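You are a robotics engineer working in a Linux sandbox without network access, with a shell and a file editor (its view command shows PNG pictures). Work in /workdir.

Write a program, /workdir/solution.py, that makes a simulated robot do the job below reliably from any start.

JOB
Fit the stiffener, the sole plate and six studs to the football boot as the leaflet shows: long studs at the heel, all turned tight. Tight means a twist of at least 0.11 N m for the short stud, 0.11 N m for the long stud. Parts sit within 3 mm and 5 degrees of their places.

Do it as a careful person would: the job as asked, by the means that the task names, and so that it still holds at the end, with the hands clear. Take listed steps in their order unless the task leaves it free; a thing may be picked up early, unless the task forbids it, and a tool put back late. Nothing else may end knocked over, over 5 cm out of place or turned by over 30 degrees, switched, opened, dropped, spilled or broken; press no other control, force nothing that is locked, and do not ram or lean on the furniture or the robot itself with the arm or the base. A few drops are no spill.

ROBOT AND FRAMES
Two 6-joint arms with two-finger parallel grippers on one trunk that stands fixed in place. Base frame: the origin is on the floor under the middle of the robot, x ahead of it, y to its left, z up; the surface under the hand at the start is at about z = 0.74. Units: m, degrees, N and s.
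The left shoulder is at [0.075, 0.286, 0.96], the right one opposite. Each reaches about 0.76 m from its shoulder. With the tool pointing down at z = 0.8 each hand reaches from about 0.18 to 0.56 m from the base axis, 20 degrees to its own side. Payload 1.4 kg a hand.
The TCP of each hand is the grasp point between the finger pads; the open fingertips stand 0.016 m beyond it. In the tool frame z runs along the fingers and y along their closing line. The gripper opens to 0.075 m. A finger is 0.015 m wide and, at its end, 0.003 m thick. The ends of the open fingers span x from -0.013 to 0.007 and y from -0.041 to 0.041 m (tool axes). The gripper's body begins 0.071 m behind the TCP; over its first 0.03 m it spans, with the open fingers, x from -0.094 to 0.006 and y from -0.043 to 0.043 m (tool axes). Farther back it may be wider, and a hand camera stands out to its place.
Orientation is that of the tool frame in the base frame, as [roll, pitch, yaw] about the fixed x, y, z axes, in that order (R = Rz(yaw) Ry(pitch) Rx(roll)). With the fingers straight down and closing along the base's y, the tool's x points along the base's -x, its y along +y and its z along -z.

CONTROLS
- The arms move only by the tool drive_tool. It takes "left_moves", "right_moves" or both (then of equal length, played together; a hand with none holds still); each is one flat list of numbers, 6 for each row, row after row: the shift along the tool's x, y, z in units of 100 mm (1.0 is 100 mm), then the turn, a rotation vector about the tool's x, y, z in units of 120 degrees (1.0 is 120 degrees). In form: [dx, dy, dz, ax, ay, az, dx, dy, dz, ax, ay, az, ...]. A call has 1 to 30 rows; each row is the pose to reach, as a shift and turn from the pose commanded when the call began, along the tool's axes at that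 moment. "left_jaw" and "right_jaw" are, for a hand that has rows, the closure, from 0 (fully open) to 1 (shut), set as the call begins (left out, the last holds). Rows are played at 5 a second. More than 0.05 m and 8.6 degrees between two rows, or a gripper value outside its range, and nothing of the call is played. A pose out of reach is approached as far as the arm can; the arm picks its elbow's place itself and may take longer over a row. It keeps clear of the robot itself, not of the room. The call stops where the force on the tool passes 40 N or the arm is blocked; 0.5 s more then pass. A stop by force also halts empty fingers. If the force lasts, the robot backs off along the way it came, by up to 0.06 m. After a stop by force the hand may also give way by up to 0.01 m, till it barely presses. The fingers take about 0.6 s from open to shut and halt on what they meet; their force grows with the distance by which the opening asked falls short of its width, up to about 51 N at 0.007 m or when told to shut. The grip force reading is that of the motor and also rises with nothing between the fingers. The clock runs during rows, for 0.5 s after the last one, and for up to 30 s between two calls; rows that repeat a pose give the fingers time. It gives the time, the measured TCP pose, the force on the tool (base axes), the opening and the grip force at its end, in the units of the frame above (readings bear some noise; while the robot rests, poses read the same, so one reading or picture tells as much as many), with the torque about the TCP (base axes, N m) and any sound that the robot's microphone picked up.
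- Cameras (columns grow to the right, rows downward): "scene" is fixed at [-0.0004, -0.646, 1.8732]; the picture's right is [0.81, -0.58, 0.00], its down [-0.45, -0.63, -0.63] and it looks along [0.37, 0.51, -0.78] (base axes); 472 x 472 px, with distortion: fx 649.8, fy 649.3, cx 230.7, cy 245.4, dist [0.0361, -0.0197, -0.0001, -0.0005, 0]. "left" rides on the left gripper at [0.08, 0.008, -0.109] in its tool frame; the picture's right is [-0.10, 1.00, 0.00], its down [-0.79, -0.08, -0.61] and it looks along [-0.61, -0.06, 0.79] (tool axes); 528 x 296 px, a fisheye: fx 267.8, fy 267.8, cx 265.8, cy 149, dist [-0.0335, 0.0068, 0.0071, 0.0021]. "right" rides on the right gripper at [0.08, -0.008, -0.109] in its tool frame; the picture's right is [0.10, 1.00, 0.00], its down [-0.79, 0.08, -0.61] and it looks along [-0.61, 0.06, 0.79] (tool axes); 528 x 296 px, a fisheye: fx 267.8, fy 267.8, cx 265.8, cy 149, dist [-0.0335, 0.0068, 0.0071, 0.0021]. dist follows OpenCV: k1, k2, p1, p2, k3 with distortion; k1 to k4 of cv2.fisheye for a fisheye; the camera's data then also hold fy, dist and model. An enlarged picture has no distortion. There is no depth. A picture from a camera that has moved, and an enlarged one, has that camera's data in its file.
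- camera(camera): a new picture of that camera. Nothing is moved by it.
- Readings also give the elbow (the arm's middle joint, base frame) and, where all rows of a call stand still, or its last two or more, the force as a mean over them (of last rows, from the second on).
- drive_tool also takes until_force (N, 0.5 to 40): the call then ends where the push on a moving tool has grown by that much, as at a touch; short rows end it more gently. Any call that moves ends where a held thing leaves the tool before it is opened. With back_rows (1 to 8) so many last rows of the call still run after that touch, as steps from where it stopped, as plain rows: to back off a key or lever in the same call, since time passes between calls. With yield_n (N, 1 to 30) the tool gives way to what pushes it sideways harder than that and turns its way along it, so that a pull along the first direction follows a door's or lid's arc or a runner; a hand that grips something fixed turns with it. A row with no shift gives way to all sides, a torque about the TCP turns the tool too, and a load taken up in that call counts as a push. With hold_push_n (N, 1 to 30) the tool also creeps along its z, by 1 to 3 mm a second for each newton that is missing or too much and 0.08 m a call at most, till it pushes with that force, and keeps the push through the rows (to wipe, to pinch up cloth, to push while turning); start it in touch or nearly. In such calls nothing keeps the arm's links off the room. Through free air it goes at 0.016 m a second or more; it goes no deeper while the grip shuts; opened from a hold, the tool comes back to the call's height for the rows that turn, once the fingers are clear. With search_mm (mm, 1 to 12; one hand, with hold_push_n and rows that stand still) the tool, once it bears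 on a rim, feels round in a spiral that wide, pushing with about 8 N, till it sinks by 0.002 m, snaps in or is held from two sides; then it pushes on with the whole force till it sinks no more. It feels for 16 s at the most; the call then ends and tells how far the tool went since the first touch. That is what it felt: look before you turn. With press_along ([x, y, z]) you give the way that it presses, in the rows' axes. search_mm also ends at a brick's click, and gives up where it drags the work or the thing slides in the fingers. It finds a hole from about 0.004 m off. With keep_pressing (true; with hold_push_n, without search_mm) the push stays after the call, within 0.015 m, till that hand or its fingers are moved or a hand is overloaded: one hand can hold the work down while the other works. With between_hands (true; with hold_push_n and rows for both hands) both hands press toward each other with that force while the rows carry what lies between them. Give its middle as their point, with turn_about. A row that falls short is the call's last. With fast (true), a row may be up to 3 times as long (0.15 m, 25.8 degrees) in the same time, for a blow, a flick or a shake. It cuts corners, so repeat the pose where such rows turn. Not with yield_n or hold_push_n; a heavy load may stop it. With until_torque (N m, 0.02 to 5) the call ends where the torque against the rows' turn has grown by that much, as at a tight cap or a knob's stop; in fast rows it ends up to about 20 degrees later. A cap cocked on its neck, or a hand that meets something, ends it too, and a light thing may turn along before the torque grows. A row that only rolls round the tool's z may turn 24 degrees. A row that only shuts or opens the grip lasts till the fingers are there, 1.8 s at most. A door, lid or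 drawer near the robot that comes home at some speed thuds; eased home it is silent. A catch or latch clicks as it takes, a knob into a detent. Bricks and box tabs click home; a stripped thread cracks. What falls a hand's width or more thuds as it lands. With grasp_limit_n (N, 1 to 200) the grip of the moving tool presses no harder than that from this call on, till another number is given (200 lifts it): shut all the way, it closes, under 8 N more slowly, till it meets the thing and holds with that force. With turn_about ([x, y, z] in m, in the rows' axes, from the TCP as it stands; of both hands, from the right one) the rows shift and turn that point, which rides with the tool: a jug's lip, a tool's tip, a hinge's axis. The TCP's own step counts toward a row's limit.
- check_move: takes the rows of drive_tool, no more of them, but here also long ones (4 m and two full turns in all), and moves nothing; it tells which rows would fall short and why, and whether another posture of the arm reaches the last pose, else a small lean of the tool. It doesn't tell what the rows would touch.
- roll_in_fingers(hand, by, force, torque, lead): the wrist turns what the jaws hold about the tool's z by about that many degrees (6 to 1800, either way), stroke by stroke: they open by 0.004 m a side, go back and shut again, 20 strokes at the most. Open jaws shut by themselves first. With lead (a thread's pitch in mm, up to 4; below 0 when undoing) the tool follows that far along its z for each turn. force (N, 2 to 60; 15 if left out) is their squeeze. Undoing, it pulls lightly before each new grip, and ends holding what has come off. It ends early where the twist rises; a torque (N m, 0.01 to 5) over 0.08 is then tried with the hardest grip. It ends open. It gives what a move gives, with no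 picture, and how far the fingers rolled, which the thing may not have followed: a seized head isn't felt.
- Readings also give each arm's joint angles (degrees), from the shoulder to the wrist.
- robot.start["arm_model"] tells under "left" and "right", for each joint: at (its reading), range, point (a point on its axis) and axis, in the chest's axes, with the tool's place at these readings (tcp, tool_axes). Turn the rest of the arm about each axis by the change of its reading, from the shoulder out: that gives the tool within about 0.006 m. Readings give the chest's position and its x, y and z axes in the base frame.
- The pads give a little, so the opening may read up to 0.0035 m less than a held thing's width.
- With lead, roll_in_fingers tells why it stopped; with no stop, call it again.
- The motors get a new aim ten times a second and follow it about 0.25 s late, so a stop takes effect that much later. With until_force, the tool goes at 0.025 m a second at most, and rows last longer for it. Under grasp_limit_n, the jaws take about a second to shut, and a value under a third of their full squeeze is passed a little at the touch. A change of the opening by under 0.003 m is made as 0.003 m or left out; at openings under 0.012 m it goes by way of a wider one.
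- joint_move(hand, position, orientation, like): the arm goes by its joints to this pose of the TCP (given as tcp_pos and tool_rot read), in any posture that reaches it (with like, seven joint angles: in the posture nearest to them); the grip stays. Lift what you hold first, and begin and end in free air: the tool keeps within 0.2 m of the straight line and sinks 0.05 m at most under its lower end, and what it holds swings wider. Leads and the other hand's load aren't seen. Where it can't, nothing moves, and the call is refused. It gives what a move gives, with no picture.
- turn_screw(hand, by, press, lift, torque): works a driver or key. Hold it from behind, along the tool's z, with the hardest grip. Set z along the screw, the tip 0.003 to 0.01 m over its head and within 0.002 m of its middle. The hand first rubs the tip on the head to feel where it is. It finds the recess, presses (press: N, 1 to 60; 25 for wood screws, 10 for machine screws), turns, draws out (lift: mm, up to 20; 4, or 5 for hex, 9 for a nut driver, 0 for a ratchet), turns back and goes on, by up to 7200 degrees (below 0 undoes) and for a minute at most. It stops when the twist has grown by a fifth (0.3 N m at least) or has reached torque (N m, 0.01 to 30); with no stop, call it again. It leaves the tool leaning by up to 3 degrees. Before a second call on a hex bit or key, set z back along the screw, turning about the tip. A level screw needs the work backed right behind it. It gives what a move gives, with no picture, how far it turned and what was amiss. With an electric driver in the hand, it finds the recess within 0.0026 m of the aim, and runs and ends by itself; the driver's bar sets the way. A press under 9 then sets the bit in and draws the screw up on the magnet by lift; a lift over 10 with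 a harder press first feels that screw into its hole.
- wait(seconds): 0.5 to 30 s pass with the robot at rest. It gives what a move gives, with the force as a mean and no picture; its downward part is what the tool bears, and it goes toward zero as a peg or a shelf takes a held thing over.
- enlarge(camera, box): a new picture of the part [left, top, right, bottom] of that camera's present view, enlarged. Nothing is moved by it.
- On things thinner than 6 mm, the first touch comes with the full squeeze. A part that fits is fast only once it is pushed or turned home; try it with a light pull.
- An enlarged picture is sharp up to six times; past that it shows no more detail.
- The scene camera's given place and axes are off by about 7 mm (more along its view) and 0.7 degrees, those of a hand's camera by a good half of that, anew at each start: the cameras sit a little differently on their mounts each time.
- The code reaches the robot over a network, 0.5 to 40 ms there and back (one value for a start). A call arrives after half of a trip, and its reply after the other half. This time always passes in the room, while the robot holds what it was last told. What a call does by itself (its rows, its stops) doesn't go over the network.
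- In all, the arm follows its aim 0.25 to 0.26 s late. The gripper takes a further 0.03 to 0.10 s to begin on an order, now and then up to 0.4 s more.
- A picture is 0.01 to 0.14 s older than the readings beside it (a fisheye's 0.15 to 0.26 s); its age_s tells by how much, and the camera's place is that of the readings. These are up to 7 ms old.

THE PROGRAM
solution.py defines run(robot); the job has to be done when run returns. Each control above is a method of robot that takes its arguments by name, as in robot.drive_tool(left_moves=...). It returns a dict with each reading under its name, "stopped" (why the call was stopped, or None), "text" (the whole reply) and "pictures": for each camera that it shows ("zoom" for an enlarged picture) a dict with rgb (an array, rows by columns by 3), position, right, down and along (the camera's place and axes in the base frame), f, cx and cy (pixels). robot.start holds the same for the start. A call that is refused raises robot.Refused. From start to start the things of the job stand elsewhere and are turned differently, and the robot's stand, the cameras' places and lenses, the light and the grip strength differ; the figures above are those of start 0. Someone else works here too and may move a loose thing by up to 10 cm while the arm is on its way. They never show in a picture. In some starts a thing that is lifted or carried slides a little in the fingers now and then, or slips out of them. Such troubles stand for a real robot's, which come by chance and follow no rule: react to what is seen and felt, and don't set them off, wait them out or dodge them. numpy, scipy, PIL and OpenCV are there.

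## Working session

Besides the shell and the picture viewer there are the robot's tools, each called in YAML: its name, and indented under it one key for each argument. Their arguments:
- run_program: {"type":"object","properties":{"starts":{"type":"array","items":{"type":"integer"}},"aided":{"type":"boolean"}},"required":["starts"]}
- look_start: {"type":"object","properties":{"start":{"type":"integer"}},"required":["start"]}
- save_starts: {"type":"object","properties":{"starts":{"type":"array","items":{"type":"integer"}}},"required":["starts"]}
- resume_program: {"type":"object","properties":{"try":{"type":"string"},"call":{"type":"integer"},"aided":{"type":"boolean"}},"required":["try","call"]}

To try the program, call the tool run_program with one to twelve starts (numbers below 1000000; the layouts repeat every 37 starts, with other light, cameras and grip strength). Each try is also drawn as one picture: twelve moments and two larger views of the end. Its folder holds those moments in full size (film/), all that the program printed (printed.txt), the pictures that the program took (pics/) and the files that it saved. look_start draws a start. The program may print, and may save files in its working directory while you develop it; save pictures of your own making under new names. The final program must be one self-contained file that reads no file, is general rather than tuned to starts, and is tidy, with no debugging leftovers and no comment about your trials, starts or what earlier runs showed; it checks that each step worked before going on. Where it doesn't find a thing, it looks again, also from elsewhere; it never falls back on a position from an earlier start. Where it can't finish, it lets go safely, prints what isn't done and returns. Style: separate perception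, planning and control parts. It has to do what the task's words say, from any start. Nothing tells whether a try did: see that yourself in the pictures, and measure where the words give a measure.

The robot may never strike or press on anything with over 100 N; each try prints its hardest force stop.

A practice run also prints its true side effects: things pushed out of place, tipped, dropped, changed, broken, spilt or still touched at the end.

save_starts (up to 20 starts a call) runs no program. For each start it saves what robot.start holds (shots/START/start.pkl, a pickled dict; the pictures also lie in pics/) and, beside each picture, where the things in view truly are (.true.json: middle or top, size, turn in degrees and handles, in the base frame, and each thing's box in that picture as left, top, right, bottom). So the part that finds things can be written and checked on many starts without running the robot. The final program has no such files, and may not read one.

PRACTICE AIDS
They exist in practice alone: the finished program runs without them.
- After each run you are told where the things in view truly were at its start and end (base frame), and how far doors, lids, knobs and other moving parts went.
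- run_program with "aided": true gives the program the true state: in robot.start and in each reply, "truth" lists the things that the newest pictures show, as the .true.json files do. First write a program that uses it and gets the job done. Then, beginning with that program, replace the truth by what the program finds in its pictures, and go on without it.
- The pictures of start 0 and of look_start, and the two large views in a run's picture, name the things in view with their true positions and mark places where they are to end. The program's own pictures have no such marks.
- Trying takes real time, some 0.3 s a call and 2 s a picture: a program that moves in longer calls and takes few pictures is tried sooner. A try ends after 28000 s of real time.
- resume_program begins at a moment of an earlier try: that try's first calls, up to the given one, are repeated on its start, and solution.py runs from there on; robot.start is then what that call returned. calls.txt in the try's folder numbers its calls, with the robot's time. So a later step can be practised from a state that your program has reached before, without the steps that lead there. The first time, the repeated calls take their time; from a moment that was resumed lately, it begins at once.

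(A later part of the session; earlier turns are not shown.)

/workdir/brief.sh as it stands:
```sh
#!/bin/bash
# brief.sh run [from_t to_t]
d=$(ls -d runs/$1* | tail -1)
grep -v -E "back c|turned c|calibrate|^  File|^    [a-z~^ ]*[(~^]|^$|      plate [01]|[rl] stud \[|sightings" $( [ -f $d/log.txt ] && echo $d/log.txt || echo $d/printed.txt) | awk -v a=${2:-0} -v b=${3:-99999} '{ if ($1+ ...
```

run_program:
  starts: [2,3,4,5,6,7,9,10,11,12,15,16]

```text
start 2: the program ran to its end; ended at 721 s after 566 calls; force stops 0; side effects: none; picture: runs/035_start2/film.png
truly, at the start (base frame, m): stiffener middle [0.572, 0.264, 0.746], turned -93.0 degrees; sole plate middle [0.428, 0.278, 0.746], turned -82.0 degrees; short stud middle [0.43, -0.228, 0.763], turned -78.0 degrees; short stud middle [0.45, -0.326, 0.763], turned -78.0 degrees; short stud middle [0.479, -0.218, 0.763], turned -78.0 degrees; short stud middle [0.489, -0.267, 0.763], turned -78.0 degrees; long stud middle [0.44, -0.277, 0.765], turned -78.0 degrees; long stud middle [0.499, -0.316, 0.765], turned -78.0 degrees; stud block middle [0.464, -0.272, 0.749], turned -78.0 degrees
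truly, at the end (base frame, m): stiffener middle [0.531, 0.032, 0.869], turned -90.0 degrees; sole plate middle [0.531, 0.0, 0.871], turned -90.0 degrees; short stud middle [0.557, -0.088, 0.879], turned -83.0 degrees; short stud middle [0.558, -0.034, 0.879], turned -78.0 degrees; short stud middle [0.51, -0.088, 0.879], turned -81.0 degrees; short stud middle [0.502, -0.034, 0.879], turned -74.0 degrees; long stud middle [0.549, 0.1, 0.881], turned -67.0 degrees; long stud middle [0.511, 0.1, 0.881], turned -64.0 degrees; stud block middle [0.464, -0.272, 0.749], turned -79.0 degrees
All parts are fitted and tight.

start 3: the program ran to its end; ended at 661 s after 492 calls; force stops 0; side effects: none; picture: runs/035_start3/film.png
truly, at the start (base frame, m): stiffener middle [0.665, 0.186, 0.746], turned -79.0 degrees; sole plate middle [0.412, 0.257, 0.746], turned -75.0 degrees; short stud middle [0.355, -0.231, 0.763], turned -63.0 degrees; short stud middle [0.4, -0.32, 0.763], turned -63.0 degrees; short stud middle [0.399, -0.208, 0.763], turned -63.0 degrees; short stud middle [0.422, -0.253, 0.763], turned -63.0 degrees; long stud middle [0.377, -0.276, 0.765], turned -63.0 degrees; long stud middle [0.445, -0.298, 0.765], turned -63.0 degrees; stud block middle [0.4, -0.264, 0.749], turned -63.0 degrees
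truly, at the end (base frame, m): stiffener middle [0.531, 0.032, 0.869], turned -90.0 degrees; sole plate middle [0.531, -0.001, 0.871], turned -90.0 degrees; short stud middle [0.557, -0.088, 0.879], turned -22.0 degrees; short stud middle [0.558, -0.034, 0.879], turned -17.0 degrees; short stud middle [0.51, -0.088, 0.879], turned -80.0 degrees; short stud middle [0.502, -0.034, 0.879], turned -74.0 degrees; long stud middle [0.549, 0.1, 0.881], turned -6.0 degrees; long stud middle [0.511, 0.1, 0.881], turned -63.0 degrees; stud block middle [0.4, -0.265, 0.749], turned -63.0 degrees
All parts are fitted and tight.

start 4: the program ran to its end; ended at 632 s after 471 calls; force stops 0; side effects: none; picture: runs/035_start4/film.png
truly, at the start (base frame, m): stiffener middle [0.556, 0.262, 0.746], turned -128.0 degrees; sole plate middle [0.397, 0.315, 0.746], turned -92.0 degrees; short stud middle [0.507, -0.187, 0.763], turned -118.0 degrees; short stud middle [0.46, -0.276, 0.763], turned -118.0 degrees; short stud middle [0.551, -0.211, 0.763], turned -118.0 degrees; short stud middle [0.527, -0.255, 0.763], turned -118.0 degrees; long stud middle [0.483, -0.231, 0.765], turned -118.0 degrees; long stud middle [0.504, -0.299, 0.765], turned -118.0 degrees; stud block middle [0.505, -0.243, 0.749], turned -118.0 degrees
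truly, at the end (base frame, m): stiffener middle [0.53, 0.032, 0.869], turned 90.0 degrees; sole plate middle [0.53, 0.0, 0.871], turned -90.0 degrees; short stud middle [0.558, -0.034, 0.879], turned 165.0 degrees; short stud middle [0.557, -0.088, 0.879], turned -82.0 degrees; short stud middle [0.502, -0.034, 0.879], turned -134.0 degrees; short stud middle [0.51, -0.088, 0.879], turned -79.0 degrees; long stud middle [0.549, 0.1, 0.881], turned -125.0 degrees; long stud middle [0.511, 0.1, 0.881], turned -124.0 degrees; stud block middle [0.504, -0.244, 0.749], turned -118.0 degrees
Trouble: the sole plate is not where it was.
All parts are fitted and tight.

start 5: the program ran to its end; ended at 220 s after 197 calls; force stops 0; side effects: none; picture: runs/035_start5/film.png
truly, at the start (base frame, m): stiffener middle [0.649, 0.33, 0.746], turned -83.0 degrees; sole plate middle [0.454, 0.279, 0.746], turned -84.0 degrees; short stud middle [0.344, -0.192, 0.763], turned -60.0 degrees; short stud middle [0.394, -0.279, 0.763], turned -60.0 degrees; short stud middle [0.388, -0.168, 0.763], turned -60.0 degrees; short stud middle [0.413, -0.211, 0.763], turned -60.0 degrees; long stud middle [0.369, -0.236, 0.765], turned -60.0 degrees; long stud middle [0.437, -0.255, 0.765], turned -60.0 degrees; stud block middle [0.391, -0.223, 0.749], turned -60.0 degrees
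truly, at the end (base frame, m): stiffener middle [0.53, 0.032, 0.869], turned -90.0 degrees; sole plate middle [0.454, 0.279, 0.746], turned -84.0 degrees; short stud middle [0.344, -0.192, 0.763], turned -60.0 degrees; short stud middle [0.394, -0.279, 0.763], turned -60.0 degrees; short stud middle [0.388, -0.168, 0.763], turned -60.0 degrees; short stud middle [0.413, -0.211, 0.763], turned -60.0 degrees; long stud middle [0.369, -0.236, 0.765], turned -60.0 degrees; long stud middle [0.437, -0.255, 0.765], turned -60.0 degrees; stud block middle [0.391, -0.223, 0.749], turned -60.0 degrees
Trouble: the stiffener has left its seat.
Trouble: the stiffener lies out of reach.
Trouble: the stiffener is not where it was.
Trouble: the stiffener is not where it was.
Not done: the stiffener, the sole plate, the short stud no. 1, the short stud no. 2, the short stud no. 3, the short stud no. 4, the long stud no. 5, the long stud no. 6.

start 6: the program ran to its end; ended at 556 s after 415 calls; force stops 0; side effects: none; picture: runs/035_start6/film.png
truly, at the start (base frame, m): stiffener middle [0.574, 0.193, 0.746], turned -98.0 degrees; sole plate middle [0.439, 0.285, 0.746], turned -77.0 degrees; short stud middle [0.394, -0.172, 0.763], turned -120.0 degrees; short stud middle [0.344, -0.259, 0.763], turned -120.0 degrees; short stud middle [0.438, -0.197, 0.763], turned -120.0 degrees; short stud middle [0.413, -0.241, 0.763], turned -120.0 degrees; long stud middle [0.369, -0.215, 0.765], turned -120.0 degrees; long stud middle [0.387, -0.284, 0.765], turned -120.0 degrees; stud block middle [0.391, -0.228, 0.749], turned -120.0 degrees
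truly, at the end (base frame, m): stiffener middle [0.53, 0.032, 0.869], turned -90.0 degrees; sole plate middle [0.531, 0.0, 0.871], turned -90.0 degrees; short stud middle [0.558, -0.034, 0.879], turned -136.0 degrees; short stud middle [0.502, -0.034, 0.879], turned 166.0 degrees; short stud middle [0.51, -0.088, 0.879], turned -140.0 degrees; short stud middle [0.557, -0.088, 0.879], turned -141.0 degrees; long stud middle [0.549, 0.1, 0.881], turned -65.0 degrees; long stud middle [0.551, -0.215, 0.748], turned -35.0 degrees; stud block middle [0.391, -0.228, 0.749], turned -120.0 degrees
Trouble: no short stud is left in the block.
All parts are fitted and tight.

start 7: the program ran to its end; ended at 598 s after 452 calls; force stops 0; side effects: none; picture: runs/035_start7/film.png
truly, at the start (base frame, m): stiffener middle [0.548, 0.345, 0.746], turned -112.0 degrees; sole plate middle [0.401, 0.257, 0.746], turned -85.0 degrees; short stud middle [0.459, -0.259, 0.763], turned -95.0 degrees; short stud middle [0.45, -0.358, 0.763], turned -95.0 degrees; short stud middle [0.509, -0.263, 0.763], turned -95.0 degrees; short stud middle [0.504, -0.313, 0.763], turned -95.0 degrees; long stud middle [0.454, -0.309, 0.765], turned -95.0 degrees; long stud middle [0.5, -0.363, 0.765], turned -95.0 degrees; stud block middle [0.479, -0.311, 0.749], turned -95.0 degrees
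truly, at the end (base frame, m): stiffener middle [0.531, 0.031, 0.869], turned 90.0 degrees; sole plate middle [0.531, 0.0, 0.871], turned -90.0 degrees; short stud middle [0.558, -0.034, 0.879], turned -77.0 degrees; short stud middle [0.557, -0.088, 0.879], turned -82.0 degrees; short stud middle [0.502, -0.034, 0.879], turned -74.0 degrees; short stud middle [0.51, -0.088, 0.879], turned -79.0 degrees; long stud middle [0.549, 0.1, 0.881], turned -66.0 degrees; long stud middle [0.511, 0.1, 0.881], turned -64.0 degrees; stud block middle [0.479, -0.311, 0.749], turned -95.0 degrees
All parts are fitted and tight.

start 9: the program ran to its end; ended at 630 s after 484 calls; force stops 0; side effects: none; picture: runs/035_start9/film.png
truly, at the start (base frame, m): stiffener middle [0.622, 0.188, 0.746], turned -101.0 degrees; sole plate middle [0.376, 0.23, 0.746], turned -85.0 degrees; short stud middle [0.375, -0.132, 0.763], turned -90.0 degrees; short stud middle [0.375, -0.232, 0.763], turned -90.0 degrees; short stud middle [0.425, -0.132, 0.763], turned -90.0 degrees; short stud middle [0.425, -0.182, 0.763], turned -90.0 degrees; long stud middle [0.375, -0.182, 0.765], turned -90.0 degrees; long stud middle [0.425, -0.232, 0.765], turned -90.0 degrees; stud block middle [0.4, -0.182, 0.749], turned -90.0 degrees
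truly, at the end (base frame, m): stiffener middle [0.531, 0.032, 0.869], turned -90.0 degrees; sole plate middle [0.531, 0.0, 0.871], turned -90.0 degrees; short stud middle [0.558, -0.034, 0.879], turned -137.0 degrees; short stud middle [0.557, -0.088, 0.879], turned -83.0 degrees; short stud middle [0.502, -0.034, 0.879], turned -73.0 degrees; short stud middle [0.51, -0.088, 0.879], turned -80.0 degrees; long stud middle [0.549, 0.1, 0.881], turned -126.0 degrees; long stud middle [0.511, 0.1, 0.881], turned -63.0 degrees; stud block middle [0.399, -0.182, 0.749], turned -90.0 degrees
All parts are fitted and tight.

start 10: the program ran to its end; ended at 560 s after 431 calls; force stops 0; side effects: none; picture: runs/035_start10/film.png
truly, at the start (base frame, m): stiffener middle [0.539, 0.307, 0.746], turned -94.0 degrees; sole plate middle [0.391, 0.196, 0.746], turned -113.0 degrees; short stud middle [0.454, -0.256, 0.763], turned -96.0 degrees; short stud middle [0.444, -0.355, 0.763], turned -96.0 degrees; short stud middle [0.504, -0.261, 0.763], turned -96.0 degrees; short stud middle [0.499, -0.31, 0.763], turned -96.0 degrees; long stud middle [0.449, -0.305, 0.765], turned -96.0 degrees; long stud middle [0.494, -0.36, 0.765], turned -96.0 degrees; stud block middle [0.474, -0.308, 0.749], turned -96.0 degrees
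truly, at the end (base frame, m): stiffener middle [0.53, 0.032, 0.869], turned -90.0 degrees; sole plate middle [0.53, 0.0, 0.871], turned -90.0 degrees; short stud middle [0.558, -0.034, 0.879], turned -77.0 degrees; short stud middle [0.557, -0.088, 0.879], turned -82.0 degrees; short stud middle [0.502, -0.034, 0.879], turned -74.0 degrees; short stud middle [0.51, -0.088, 0.879], turned -80.0 degrees; long stud middle [0.549, 0.1, 0.881], turned -66.0 degrees; long stud middle [0.511, 0.1, 0.881], turned -63.0 degrees; stud block middle [0.473, -0.308, 0.749], turned -96.0 degrees
All parts are fitted and tight.

start 11: the program ran to its end; ended at 620 s after 478 calls; force stops 0; side effects: none; picture: runs/035_start11/film.png
truly, at the start (base frame, m): stiffener middle [0.657, 0.21, 0.746], turned -107.0 degrees; sole plate middle [0.394, 0.275, 0.746], turned -88.0 degrees; short stud middle [0.451, -0.27, 0.763], turned -77.0 degrees; short stud middle [0.473, -0.367, 0.763], turned -77.0 degrees; short stud middle [0.5, -0.259, 0.763], turned -77.0 degrees; short stud middle [0.511, -0.308, 0.763], turned -77.0 degrees; long stud middle [0.462, -0.319, 0.765], turned -77.0 degrees; long stud middle [0.522, -0.356, 0.765], turned -77.0 degrees; stud block middle [0.487, -0.313, 0.749], turned -77.0 degrees
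truly, at the end (base frame, m): stiffener middle [0.531, 0.031, 0.869], turned 90.0 degrees; sole plate middle [0.531, 0.0, 0.871], turned -90.0 degrees; short stud middle [0.557, -0.088, 0.879], turned -81.0 degrees; short stud middle [0.558, -0.034, 0.879], turned -76.0 degrees; short stud middle [0.51, -0.088, 0.879], turned -78.0 degrees; short stud middle [0.502, -0.034, 0.879], turned -72.0 degrees; long stud middle [0.549, 0.1, 0.881], turned -64.0 degrees; long stud middle [0.511, 0.1, 0.881], turned -63.0 degrees; stud block middle [0.485, -0.313, 0.749], turned -78.0 degrees
All parts are fitted and tight.

start 12: the program ran to its end; ended at 214 s after 206 calls; force stops 3, the hardest at 43 N; side effects: none; picture: runs/035_start12/film.png
truly, at the start (base frame, m): stiffener middle [0.565, 0.259, 0.746], turned -120.0 degrees; sole plate middle [0.411, 0.323, 0.746], turned -67.0 degrees; short stud middle [0.493, -0.219, 0.763], turned -84.0 degrees; short stud middle [0.504, -0.318, 0.763], turned -84.0 degrees; short stud middle [0.543, -0.213, 0.763], turned -84.0 degrees; short stud middle [0.548, -0.263, 0.763], turned -84.0 degrees; long stud middle [0.498, -0.268, 0.765], turned -84.0 degrees; long stud middle [0.553, -0.313, 0.765], turned -84.0 degrees
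truly, at the end (base frame, m): stiffener middle [0.539, 0.023, 0.871], turned 105.0 degrees; sole plate middle [0.411, 0.323, 0.746], turned -67.0 degrees; short stud middle [0.493, -0.219, 0.763], turned -84.0 degrees; short stud middle [0.504, -0.318, 0.763], turned -84.0 degrees; short stud middle [0.543, -0.213, 0.763], turned -84.0 degrees; short stud middle [0.548, -0.263, 0.763], turned -84.0 degrees; long stud middle [0.498, -0.268, 0.765], turned -84.0 degrees; long stud middle [0.553, -0.313, 0.765], turned -84.0 degrees; leaflet middle [0.735, -0.029, 0.873], turned -83.0 degrees; stud block middle [0.523, -0.266, 0.749], turned -84.0 degrees
): the force on the tool passed its limit at 40 N (the readings are from after the stop); the commanded pose is now the measured one).
Trouble: the left arm was stopped (stopped in row 9 (left hand): the force on the tool passed its limit at 40 N (the readings are from after the stop); the commanded pose is now the measured one).
Trouble: the left arm was stopped (stopped in row 6 (left hand): the force on the tool passed its limit at 43 N (the readings are from after the stop); the commanded pose is now the measured one).
Not done: the stiffener, the sole plate, the short stud no. 1, the short stud no. 2, the short stud no. 3, the short stud no. 4, the long stud no. 5, the long stud no. 6.

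start 15: the program ran to its end; ended at 408 s after 314 calls; force stops 0; side effects: none; picture: runs/035_start15/film.png
truly, at the start (base frame, m): sole plate middle [0.397, 0.293, 0.746], turned -64.0 degrees; short stud middle [0.371, -0.135, 0.763], turned -69.0 degrees; short stud middle [0.406, -0.229, 0.763], turned -69.0 degrees; short stud middle [0.418, -0.118, 0.763], turned -69.0 degrees; short stud middle [0.435, -0.165, 0.763], turned -69.0 degrees; long stud middle [0.388, -0.182, 0.765], turned -69.0 degrees; long stud middle [0.453, -0.211, 0.765], turned -69.0 degrees; stud block middle [0.412, -0.173, 0.749], turned -69.0 degrees
truly, at the end (base frame, m): stiffener middle [0.389, 0.324, 0.746], turned 177.0 degrees; sole plate middle [0.344, 0.267, 0.746], turned -50.0 degrees; short stud middle [0.371, -0.135, 0.763], turned -69.0 degrees; short stud middle [0.406, -0.229, 0.763], turned -69.0 degrees; short stud middle [0.418, -0.118, 0.763], turned -69.0 degrees; short stud middle [0.435, -0.165, 0.763], turned -69.0 degrees; long stud middle [0.388, -0.182, 0.765], turned -69.0 degrees; long stud middle [0.453, -0.211, 0.765], turned -69.0 degrees; stud block middle [0.412, -0.173, 0.749], turned -69.0 degrees
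Trouble: the stiffener stays out of reach.
Trouble: the stiffener stays out of reach.
Trouble: the stiffener stays out of reach.
Trouble: the left arm was stopped (out of reach).
Trouble: the left arm was stopped (out of reach).
Not done: the stiffener, the sole plate, the short stud no. 1, the short stud no. 2, the short stud no. 3, the short stud no. 4, the long stud no. 5, the long stud no. 6.

start 16: the program ran to its end; ended at 647 s after 486 calls; force stops 0; side effects: none; picture: runs/035_start16/film.png
truly, at the start (base frame, m): stiffener middle [0.671, 0.322, 0.746], turned -74.0 degrees; sole plate middle [0.375, 0.257, 0.746], turned -79.0 degrees; short stud middle [0.335, -0.134, 0.763], turned -56.0 degrees; short stud middle [0.391, -0.217, 0.763], turned -56.0 degrees; short stud middle [0.376, -0.106, 0.763], turned -56.0 degrees; short stud middle [0.404, -0.147, 0.763], turned -56.0 degrees; long stud middle [0.363, -0.175, 0.765], turned -56.0 degrees; long stud middle [0.432, -0.189, 0.765], turned -56.0 degrees; stud block middle [0.384, -0.161, 0.749], turned -56.0 degrees
truly, at the end (base frame, m): stiffener middle [0.531, 0.032, 0.869], turned -90.0 degrees; sole plate middle [0.531, 0.0, 0.871], turned -90.0 degrees; short stud middle [0.557, -0.088, 0.879], turned -142.0 degrees; short stud middle [0.558, -0.034, 0.879], turned -78.0 degrees; short stud middle [0.51, -0.088, 0.879], turned -80.0 degrees; short stud middle [0.502, -0.034, 0.879], turned -75.0 degrees; long stud middle [0.549, 0.1, 0.881], turned -67.0 degrees; long stud middle [0.511, 0.1, 0.881], turned -64.0 degrees; stud block middle [0.383, -0.162, 0.749], turned -56.0 degrees
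All parts are fitted and tight.
```

```bash
cd /workdir; echo "== 5"; ./brief.sh 035_start5 60 | cut -c1-200; echo "== 12"; ./brief.sh 035_start12 60 | cut -c1-220
```

```text
== 5
   72   79 calibration [ -0.54  -0.13  -0.2   -3.11   1.55  -2.84   0.09   0.02   0.03   0.25   0.6    0.49   0.13   0.01   0.01   0.05   0.12   0.07   3.72   0.39   9.48
CHECKPOINT step1 80
   79   83   o045 l spot stiffener [653.04 334.29 737.94] yaw 96.6 tilt 0.2 1.00 111
   84   85   o046 l stiffener [653.88 332.07 737.6 ] yaw 97.0 tilt 0.4 1.00 115
   97   93   o047 l stiffener [653.97 333.94 737.69] yaw 97.2 tilt 0.4 1.00 117
  102   96   o048 l stiffener [653.78 334.08 737.86] yaw 97.3 tilt 0.4 1.00 117
  104   97 gap 0.0108
  106   99   o049 l stiffener [645.72 327.15 772.01] yaw -52.4 tilt 0.4 0.99 102
  106   99 hold (4.4 0.0 -0.2 | 0.7 -0.4 0.5)
  112  103   o051 r boot [542.96  -1.3  862.72] yaw -90.2 tilt 0.1 0.93 260
  118  105   o052 l stiffener [542.3   33.7  907.41] yaw -89.3 tilt 4.7 0.91 93
  118  105 hold (-0.2 0.1 0.2 | 0.2 0.2 -0.4)
  130  112   o053 r stiffener [545.29  28.89 868.91] yaw -90.7 tilt 1.0 1.00 97
  130  114   o055 l boot [536.15   2.08 863.94] yaw -89.7 tilt 0.2 0.82 240
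  130  115   o056 l stiffener [538.37  32.55 870.28] yaw -89.9 tilt 1.6 1.00 104
  130  115 lay (1.8 2.3 8.3 | 1.3 -0.0 -0.2)
  137  119   o057 r stiffener [545.02  31.04 867.73] yaw -90.6 tilt 0.7 1.00 96
  137  121   o059 l boot [535.62   1.41 863.87] yaw -89.8 tilt 0.1 0.78 232
  137  122   o060 l stiffener [537.7   34.08 868.85] yaw -89.8 tilt 1.2 1.00 104
  137  122 lay (-0.4 2.2 7.0 | 1.0 0.1 -0.0)
  147  128   o061 r stiffener [542.52  28.95 868.65] yaw -91.3 tilt 0.9 1.00 97
  147  130   o063 l boot [536.3    1.58 863.88] yaw -89.8 tilt 0.3 0.82 242
  147  131   o064 l stiffener [536.35  32.37 869.36] yaw -90.3 tilt 1.4 1.00 103
  147  131 lay (1.5 0.2 7.5 | 1.2 0.2 -0.6)
  158  137   o065 r stiffener [543.38  30.   867.7 ] yaw -90.3 tilt 0.5 1.00 97
  158  139   o067 l boot [535.45   1.38 863.81] yaw -90.0 tilt 0.2 0.79 231
  158  140   o068 l stiffener [536.37  33.05 868.41] yaw -89.6 tilt 0.9 1.00 103
  158  140 lay (0.5 0.9 6.6 | 0.7 0.1 0.3)
  161  143   o069 r stiffener [543.87  31.6  860.37] yaw -89.3 tilt 1.5 0.96 90
  161  145   o071 l boot [535.53   0.71 864.16] yaw -90.1 tilt 0.3 0.75 197
  161  146   o072 l stiffener [535.13  34.15 862.96] yaw -89.6 tilt 0.8 0.99 104
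  161  146 pressed (-0.3 -0.4 0.7 | -1.0 0.6 0.6)
  166  150   o073 r stiffener [545.01  32.11 859.17] yaw -88.8 tilt 3.1 0.97 113
  166  152   o075 l boot [536.75   2.51 864.27] yaw -90.2 tilt 0.0 0.86 263
  166  153   o076 l stiffener [535.86  37.71 862.61] yaw -89.3 tilt 3.9 0.83 84
  166  153 let go (-0.4 -0.8 0.2 | -3.6 0.6 0.9)
Trouble: the stiffener has left its seat.
    self.lay(STIFFENER, shift(*POCKET), 6 * MM, 25, 0.7)
    raise Trouble("the %s has left its seat" % thing.name)
  166  153 snapshot o077 0.0308 0.075
  183  167   o078 l spot stiffener [672.68 -70.18 745.44] yaw 90.6 tilt 0.8 0.52 60
Trouble: the stiffener lies out of reach.
    self.rake(arm, part)
    first, last = raking_poses(arm.side, part)
    raise Trouble("the stiffener lies out of reach")
  183  167 snapshot o079 0.0748 0.075
  192  177   o080 l spot stiffener [642.7  -44.2  744.89] yaw 91.4 tilt 0.6 0.65 73
  196  179   o081 l stiffener [630.87 -51.17 744.82] yaw 86.4 tilt 0.6 0.00 0
Trouble: the stiffener is not where it was.
    self.rake(arm, part)
    first, last = raking_poses(arm.side, self.refit(arm, STIFFENER, part, 12, 5))
    raise Trouble("the %s is not where it was" % thing.name)
  196  179 snapshot o082 0.0 0.075
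  210  189   o083 l spot stiffener [643.24 -47.45 739.19] yaw 89.8 tilt 1.1 0.40 45
  210  190   o084 l spot stiffener [645.02   3.9  736.64] yaw 92.2 tilt 1.3 0.46 51
  214  192   o085 l stiffener [655.42  10.98 736.47] yaw 97.2 tilt 1.3 0.00 0
Trouble: the stiffener is not where it was.
    self.rake(arm, part)
    first, last = raking_poses(arm.side, self.refit(arm, STIFFENER, part, 12, 5))
    raise Trouble("the %s is not where it was" % thing.name)
  214  192 snapshot o086 0.0 0.075
Not done: the stiffener, the sole plate, the short stud no. 1, the short stud no. 2, the short stud no. 3, the short stud no. 4, the long stud no. 5, the long stud no. 6.
== 12
   60   65 fingers 0.6
Trouble: the right camera doesn't see its fingers.
    raise Trouble("the %s camera doesn't see its fingers" % arm.side)
   60   65 snapshot o024 0.075 0.075
   68   76 fingers 0.5333
   70   79 fingers 0.9667
   74   83   o026 r spot boot [523.01 -10.05 851.48] yaw -91.9 tilt 1.5 0.73 278
  101  113 calibration [-0.31  0.67 -0.8  -1.57  0.42 -1.9   0.08  0.02  0.03  0.3   0.32  0.48  0.11  0.    0.01  0.05  0.12  0.02  0.93 -2.23  9.53  0.29  0.02 -0.57 -8
CHECKPOINT step1 114
  112  121   o047 l spot stiffener [569.66 256.24 739.92] yaw 59.2 tilt 0.2 0.99 76
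  117  123   o048 l stiffener [566.14 258.39 736.49] yaw 59.8 tilt 0.6 1.00 112
  121  127   o049 l stiffener [564.87 254.87 737.05] yaw 59.4 tilt 0.8 1.00 113
  126  131   o050 l stiffener [564.96 254.59 737.15] yaw 59.3 tilt 1.0 1.00 112
  128  132 gap 0.0109
  131  134   o051 l stiffener [567.64 255.08 774.28] yaw 39.7 tilt 1.2 1.00 96
  131  134 hold (2.3 0.8 -0.4 | 1.0 -0.1 0.4)
  136  138   o053 r boot [540.03  -2.02 861.94] yaw -90.3 tilt 0.1 0.80 222
  146  141   o054 l stiffener [538.17  27.57 903.57] yaw -88.9 tilt 4.0 0.99 94
  146  141 hold (-0.4 0.0 0.3 | 0.2 0.1 -0.0)
  156  147   o055 r stiffener [541.43  29.01 868.12] yaw -90.7 tilt 0.6 0.99 96
  156  149   o057 l boot [532.12  -5.54 861.38] yaw -90.1 tilt 0.4 0.96 246
  156  150   o058 l stiffener [533.59  25.97 867.38] yaw -90.0 tilt 0.3 1.00 96
  156  150 lay (0.9 1.4 8.1 | -0.3 0.0 0.1)
  160  153   o059 r stiffener [539.63  29.18 861.01] yaw -90.2 tilt 1.8 1.00 97
  160  155   o061 l boot [531.94  -5.43 861.15] yaw -90.1 tilt 0.4 0.88 201
  160  156   o062 l stiffener [532.19  26.61 859.73] yaw -90.0 tilt 0.3 1.00 96
  160  156 pressed (0.5 0.2 0.7 | -1.1 0.1 0.1)
  164  160   o063 r stiffener [540.15  29.68 862.48] yaw -90.6 tilt 3.6 1.00 114
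  164  162   o065 l boot [532.66  -5.85 861.72] yaw -90.2 tilt 0.2 0.98 253
  164  163   o066 l stiffener [534.64  26.   860.16] yaw -89.5 tilt 4.6 0.97 116
  164  163 let go (-0.5 2.0 1.1 | 4.3 -0.2 0.6)
Trouble: the stiffener has left its seat.
    self.lay(STIFFENER, shift(*POCKET), 6 * MM, 25, 0.7)
    raise Trouble("the %s has left its seat" % thing.name)
  164  163 snapshot o067 0.0311 0.075
  178  173   o068 l spot stiffener [648.49 -77.97 741.99] yaw 89.6 tilt 0.9 0.40 46
  178  174   o069 l spot stiffener [631.57 -74.65 742.87] yaw 90.2 tilt 0.0 0.59 67
  184  176   o070 l stiffener [620.77 -78.73 742.86] yaw 97.0 tilt 0.0 0.31 21
Trouble: the stiffener is not where it was.
    self.rake(arm, part)
    first, last = raking_poses(arm.side, self.refit(arm, STIFFENER, part, 12, 5))
    raise Trouble("the %s is not where it was" % thing.name)
  184  176 snapshot o071 0.0 0.075
  197  186   o072 l spot stiffener [656.97 -65.24 741.28] yaw 104.9 tilt 0.9 0.67 48
Trouble: the left arm was stopped (stopped in row 18 (left hand): the force on the tool passed its limit at 40 N (the readings are from after the stop); the commanded pos
    self.play(aims + aims[-1:] * hold, gap, **options)
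    _play(self, aims, gap, **options)
    raise Stopped("the %s arm was stopped (%s)" % (self.side, cause))
  204  189 snapshot o073 0.0 0.075
Trouble: the left arm was stopped (stopped in row 9 (left hand): the force on the tool passed its limit at 40 N (the readings are from after the stop); the commanded pose
    self.play(aims + aims[-1:] * hold, gap, **options)
    _play(self, aims, gap, **options)
    raise Stopped("the %s arm was stopped (%s)" % (self.side, cause))
  209  196 snapshot o074 0.0181 0.075
Trouble: the left arm was stopped (stopped in row 6 (left hand): the force on the tool passed its limit at 43 N (the readings are from after the stop); the commanded pose
    self.play(aims + aims[-1:] * hold, gap, **options)
    _play(self, aims, gap, **options)
    raise Stopped("the %s arm was stopped (%s)" % (self.side, cause))
  212  202 snapshot o075 0.0181 0.075
Not done: the stiffener, the sole plate, the short stud no. 1, the short stud no. 2, the short stud no. 3, the short stud no. 4, the long stud no. 5, the long stud no. 6.
```

```bash
cd /workdir && echo "== 15"; ./brief.sh 035_start15 60 | cut -c1-200; echo "== 6"; ./brief.sh 035_start6 200 | cut -c1-200 | grep -v "stud block \[" | tail -90
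```

```text
== 15
   71   76 calibration [ -0.3    0.46  -0.28   3.56   1.54  -0.46   0.08   0.04   0.02   0.38   0.68   0.49   0.12   0.     0.01   0.06   0.07   0.01  -5.13   1.78   4.4 
CHECKPOINT step1 77
   78   80   o045 l spot stiffener [643.93 247.89 736.98] yaw 65.2 tilt 0.5 1.00 76
   83   82   o046 l stiffener [647.06 246.07 736.85] yaw 64.9 tilt 0.5 1.00 116
   97   92   o047 l spot stiffener [606.26 255.18 738.41] yaw 47.9 tilt 0.6 1.00 113
  101   94   o048 l stiffener [607.78 253.24 736.95] yaw 47.6 tilt 0.6 1.00 115
  125  111   o049 l spot stiffener [568.5  264.02 737.21] yaw 32.7 tilt 0.5 1.00 113
  129  113   o050 l stiffener [569.42 263.58 736.58] yaw 32.6 tilt 0.7 1.00 115
  147  127   o051 l spot stiffener [531.68 276.65 739.81] yaw 21.9 tilt 0.6 1.00 111
  151  129   o052 l stiffener [532.71 275.48 736.89] yaw 21.7 tilt 0.6 0.98 114
Trouble: the stiffener stays out of reach.
Traceback (most recent call last):
Trouble: the stiffener stays out of reach.
Traceback (most recent call last):
Trouble: the stiffener stays out of reach.
Traceback (most recent call last):
Trouble: the left arm was stopped (out of reach).
    self.play(aims + aims[-1:] * hold, gap, **options)
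    _play(self, aims, gap, **options)
    raise Stopped("the %s arm was stopped (%s)" % (self.side, cause))
  405  304 snapshot o072 0.0181 0.075
Trouble: the left arm was stopped (out of reach).
    self.play(aims + aims[-1:] * hold, gap, **options)
    _play(self, aims, gap, **options)
    raise Stopped("the %s arm was stopped (%s)" % (self.side, cause))
  407  310 snapshot o073 0.0181 0.075
Not done: the stiffener, the sole plate, the short stud no. 1, the short stud no. 2, the short stud no. 3, the short stud no. 4, the long stud no. 5, the long stud no. 6.
== 6
  201  189 approach (1.3 0.0 5.6 | 0.0 0.0 -0.1) 40.5323
  212  196 approach (0.4 -1.5 0.6 | 0.0 0.0 -0.1) 40.2956
  214  197 gap 0.013
CHECKPOINT held0 198
  222  202 hover miss [ -3.67  -1.89 -11.35] (3.7 1.9 15.7 | 0.8 -0.3 129.8) model (3.1 1.9 15.1 | 0.9 -1.1 127.6)
  229  207 hover miss [ 1.09 -0.58 -3.36] (-1.1 0.5 7.7 | 0.7 -1.4 128.5) model (-1.1 0.6 6.8 | 0.4 -0.5 128.0)
  231  210 hover miss [-0.01 -0.29 -2.98] (0.0 0.2 7.3 | 0.6 -1.3 128.7) model (-0.3 0.4 6.6 | 0.3 -0.3 127.9)
  235  212 pressed model (-0.1 0.7 3.1 | -0.0 -0.2 128.0)
  240  215 pulled -0.0274
CHECKPOINT started0 218
CHECKPOINT step4 218
  250  223   o098 r hex [ 396.75 -173.54  756.73] yaw 92.0 tilt 0.4 0.00 0
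  250  223 transfer 5 40 32.0165 43 hex 32.5
  253  225 approach (2.8 -0.5 5.5 | 0.0 0.0 -0.1) 40.8272
  256  228 approach (-0.1 0.2 -0.1 | 0.0 0.0 -0.1) 39.9443
  258  229 gap 0.013
CHECKPOINT held2 230
  267  234 hover miss [-3.79 -2.29 -9.39] (3.8 2.2 13.7 | 0.1 -0.8 132.0) model (3.1 1.9 13.3 | 0.6 -0.6 132.5)
  278  241 hover miss [ 1.98 -1.67 -5.87] (-2.0 1.6 10.2 | 0.6 -0.9 131.9) model (-2.7 1.3 10.1 | 0.8 -0.7 133.1)
  283  245 hover miss [ 0.55 -0.8  -5.15] (-0.6 0.8 9.4 | 0.0 -0.5 132.2) model (-1.0 0.6 9.2 | 0.5 -0.3 133.0)
  286  247 pressed model (-0.3 0.4 3.6 | -0.0 -0.0 133.1)
  291  250 pulled 0.2361
CHECKPOINT started2 253
CHECKPOINT step5 253
  302  258   o108 r hex [ 439.06 -198.91  756.85] yaw 92.1 tilt 0.4 0.00 0
  302  258 transfer 4 40 32.1278 40 hex 32.5
  305  260 approach (1.6 0.2 5.9 | 0.0 0.0 -0.1) 40.9128
  308  263 approach (0.0 0.2 -0.3 | 0.0 0.0 -0.1) 40.426
  310  264 gap 0.013
CHECKPOINT held1 265
  318  269 hover miss [-4.64 -2.34 -7.1 ] (4.6 2.2 11.4 | 0.1 -1.4 128.8) model (3.6 1.6 11.2 | 0.7 -0.6 129.4)
  325  274 hover miss [ 0.39 -0.87 -4.59] (-0.4 0.8 8.9 | 0.3 -1.3 130.0) model (-1.3 0.0 8.9 | 0.6 -0.5 129.9)
  329  276 pressed model (-1.2 0.2 3.9 | 0.1 -0.3 129.9)
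  334  279 pulled 0.1788
CHECKPOINT started1 282
CHECKPOINT step6 282
Trouble: no short stud is left in the block.
    self.take_stud(hole)
    raise Trouble("no %s stud is left in the block" % ("long" if heel else "short"))
  340  284 snapshot o115 0.0748 0.03
  358  297 stock {0: True, 1: False, 3: True}
  362  300   o118 r hex [ 345.75 -259.72  756.92] yaw 85.1 tilt 0.4 0.00 0
  362  300 transfer 1 40 85.1251 46 hex 25.0
  368  302 approach (0.8 -5.5 4.1 | 0.0 0.0 0.1) 39.4845
  375  306 approach (-0.8 -1.2 0.2 | 0.0 0.0 -0.2) 39.5749
  377  307 gap 0.013
CHECKPOINT held3 308
  386  312 hover miss [-2.11 -2.8  -7.46] (2.2 2.7 11.8 | 1.0 -0.6 134.1) model (1.8 2.1 11.5 | 0.9 -0.7 135.3)
  398  319 hover miss [ 1.25 -0.26 -4.95] (-1.2 0.2 9.3 | 0.5 -0.6 134.5) model (-1.3 0.0 9.3 | 0.7 -0.3 135.7)
  405  324 hover miss [ 0.59 -0.68 -4.96] (-0.6 0.6 9.3 | 0.7 -0.6 134.5) model (-0.6 0.5 9.3 | 0.7 -0.3 135.7)
  408  326 pressed model (-0.6 0.0 3.9 | 0.2 0.1 135.7)
  413  329 pulled 0.1043
CHECKPOINT started3 332
CHECKPOINT step7 332
  424  337   o128 r hex [ 371.33 -217.38  756.62] yaw 92.2 tilt 0.3 0.00 0
  424  337 transfer 3 50 -27.819 54 hex 32.5
  429  339 approach (1.2 -0.7 3.9 | 0.0 0.0 0.2) 50.0235
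  438  345 approach (-0.3 0.6 -0.2 | 0.0 0.0 0.4) 49.9201
  440  346 gap 0.013
CHECKPOINT held5 347
  450  351 hover miss [-5.15 -3.32 -6.95] (5.0 3.2 11.3 | -0.9 -2.0 142.0) model (3.3 2.3 12.0 | 0.6 -0.3 143.8)
  457  357 hover miss [ 1.49  0.06 -4.92] (-1.5 -0.1 9.2 | 0.6 -0.2 143.5) model (-2.3 -0.7 9.8 | 0.7 -0.5 144.5)
  468  364 hover miss [ 1.47 -0.09 -5.04] (-1.4 0.1 9.3 | 0.5 -0.3 143.4) model (-1.9 -0.1 9.9 | 0.8 -0.5 144.4)
  479  371 hover miss [ 0.02 -0.56 -4.68] (-0.0 0.5 9.0 | 0.3 -0.3 143.1) model (-0.5 0.6 9.9 | 0.7 -0.4 144.3)
  483  373 pressed model (-0.3 0.7 4.8 | 0.3 -0.3 144.5)
  488  376 pulled -0.0629
CHECKPOINT started5 379
CHECKPOINT step8 380
  502  385   o140 r hex [ 389.2  -285.37  756.9 ] yaw 90.1 tilt 0.6 0.00 0
  502  385 transfer 0 40 30.1004 56 hex 30.0
  506  387 approach (1.9 -2.1 5.9 | 0.0 0.0 -0.1) 40.7536
  514  393 approach (0.2 -0.9 0.5 | 0.0 0.0 -0.0) 40.2746
  516  394 gap 0.013
CHECKPOINT held4 395
  526  399 hover miss [ -1.08  -2.19 -13.49] (1.1 2.1 17.8 | 0.9 -1.9 145.8) model (0.5 1.8 18.4 | 1.3 -1.2 145.9)
  533  404 hover miss [ 0.67 -0.26 -5.09] (-0.7 0.2 9.4 | -0.1 -1.3 145.7) model (-1.3 0.0 10.1 | 0.5 -0.7 146.1)
  537  406 pressed model (0.4 6.8 7.8 | 1.0 -1.3 145.9)
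  542  409 pulled 0.422
CHECKPOINT started4 412
CHECKPOINT step9 413
All parts are fitted and tight.
```

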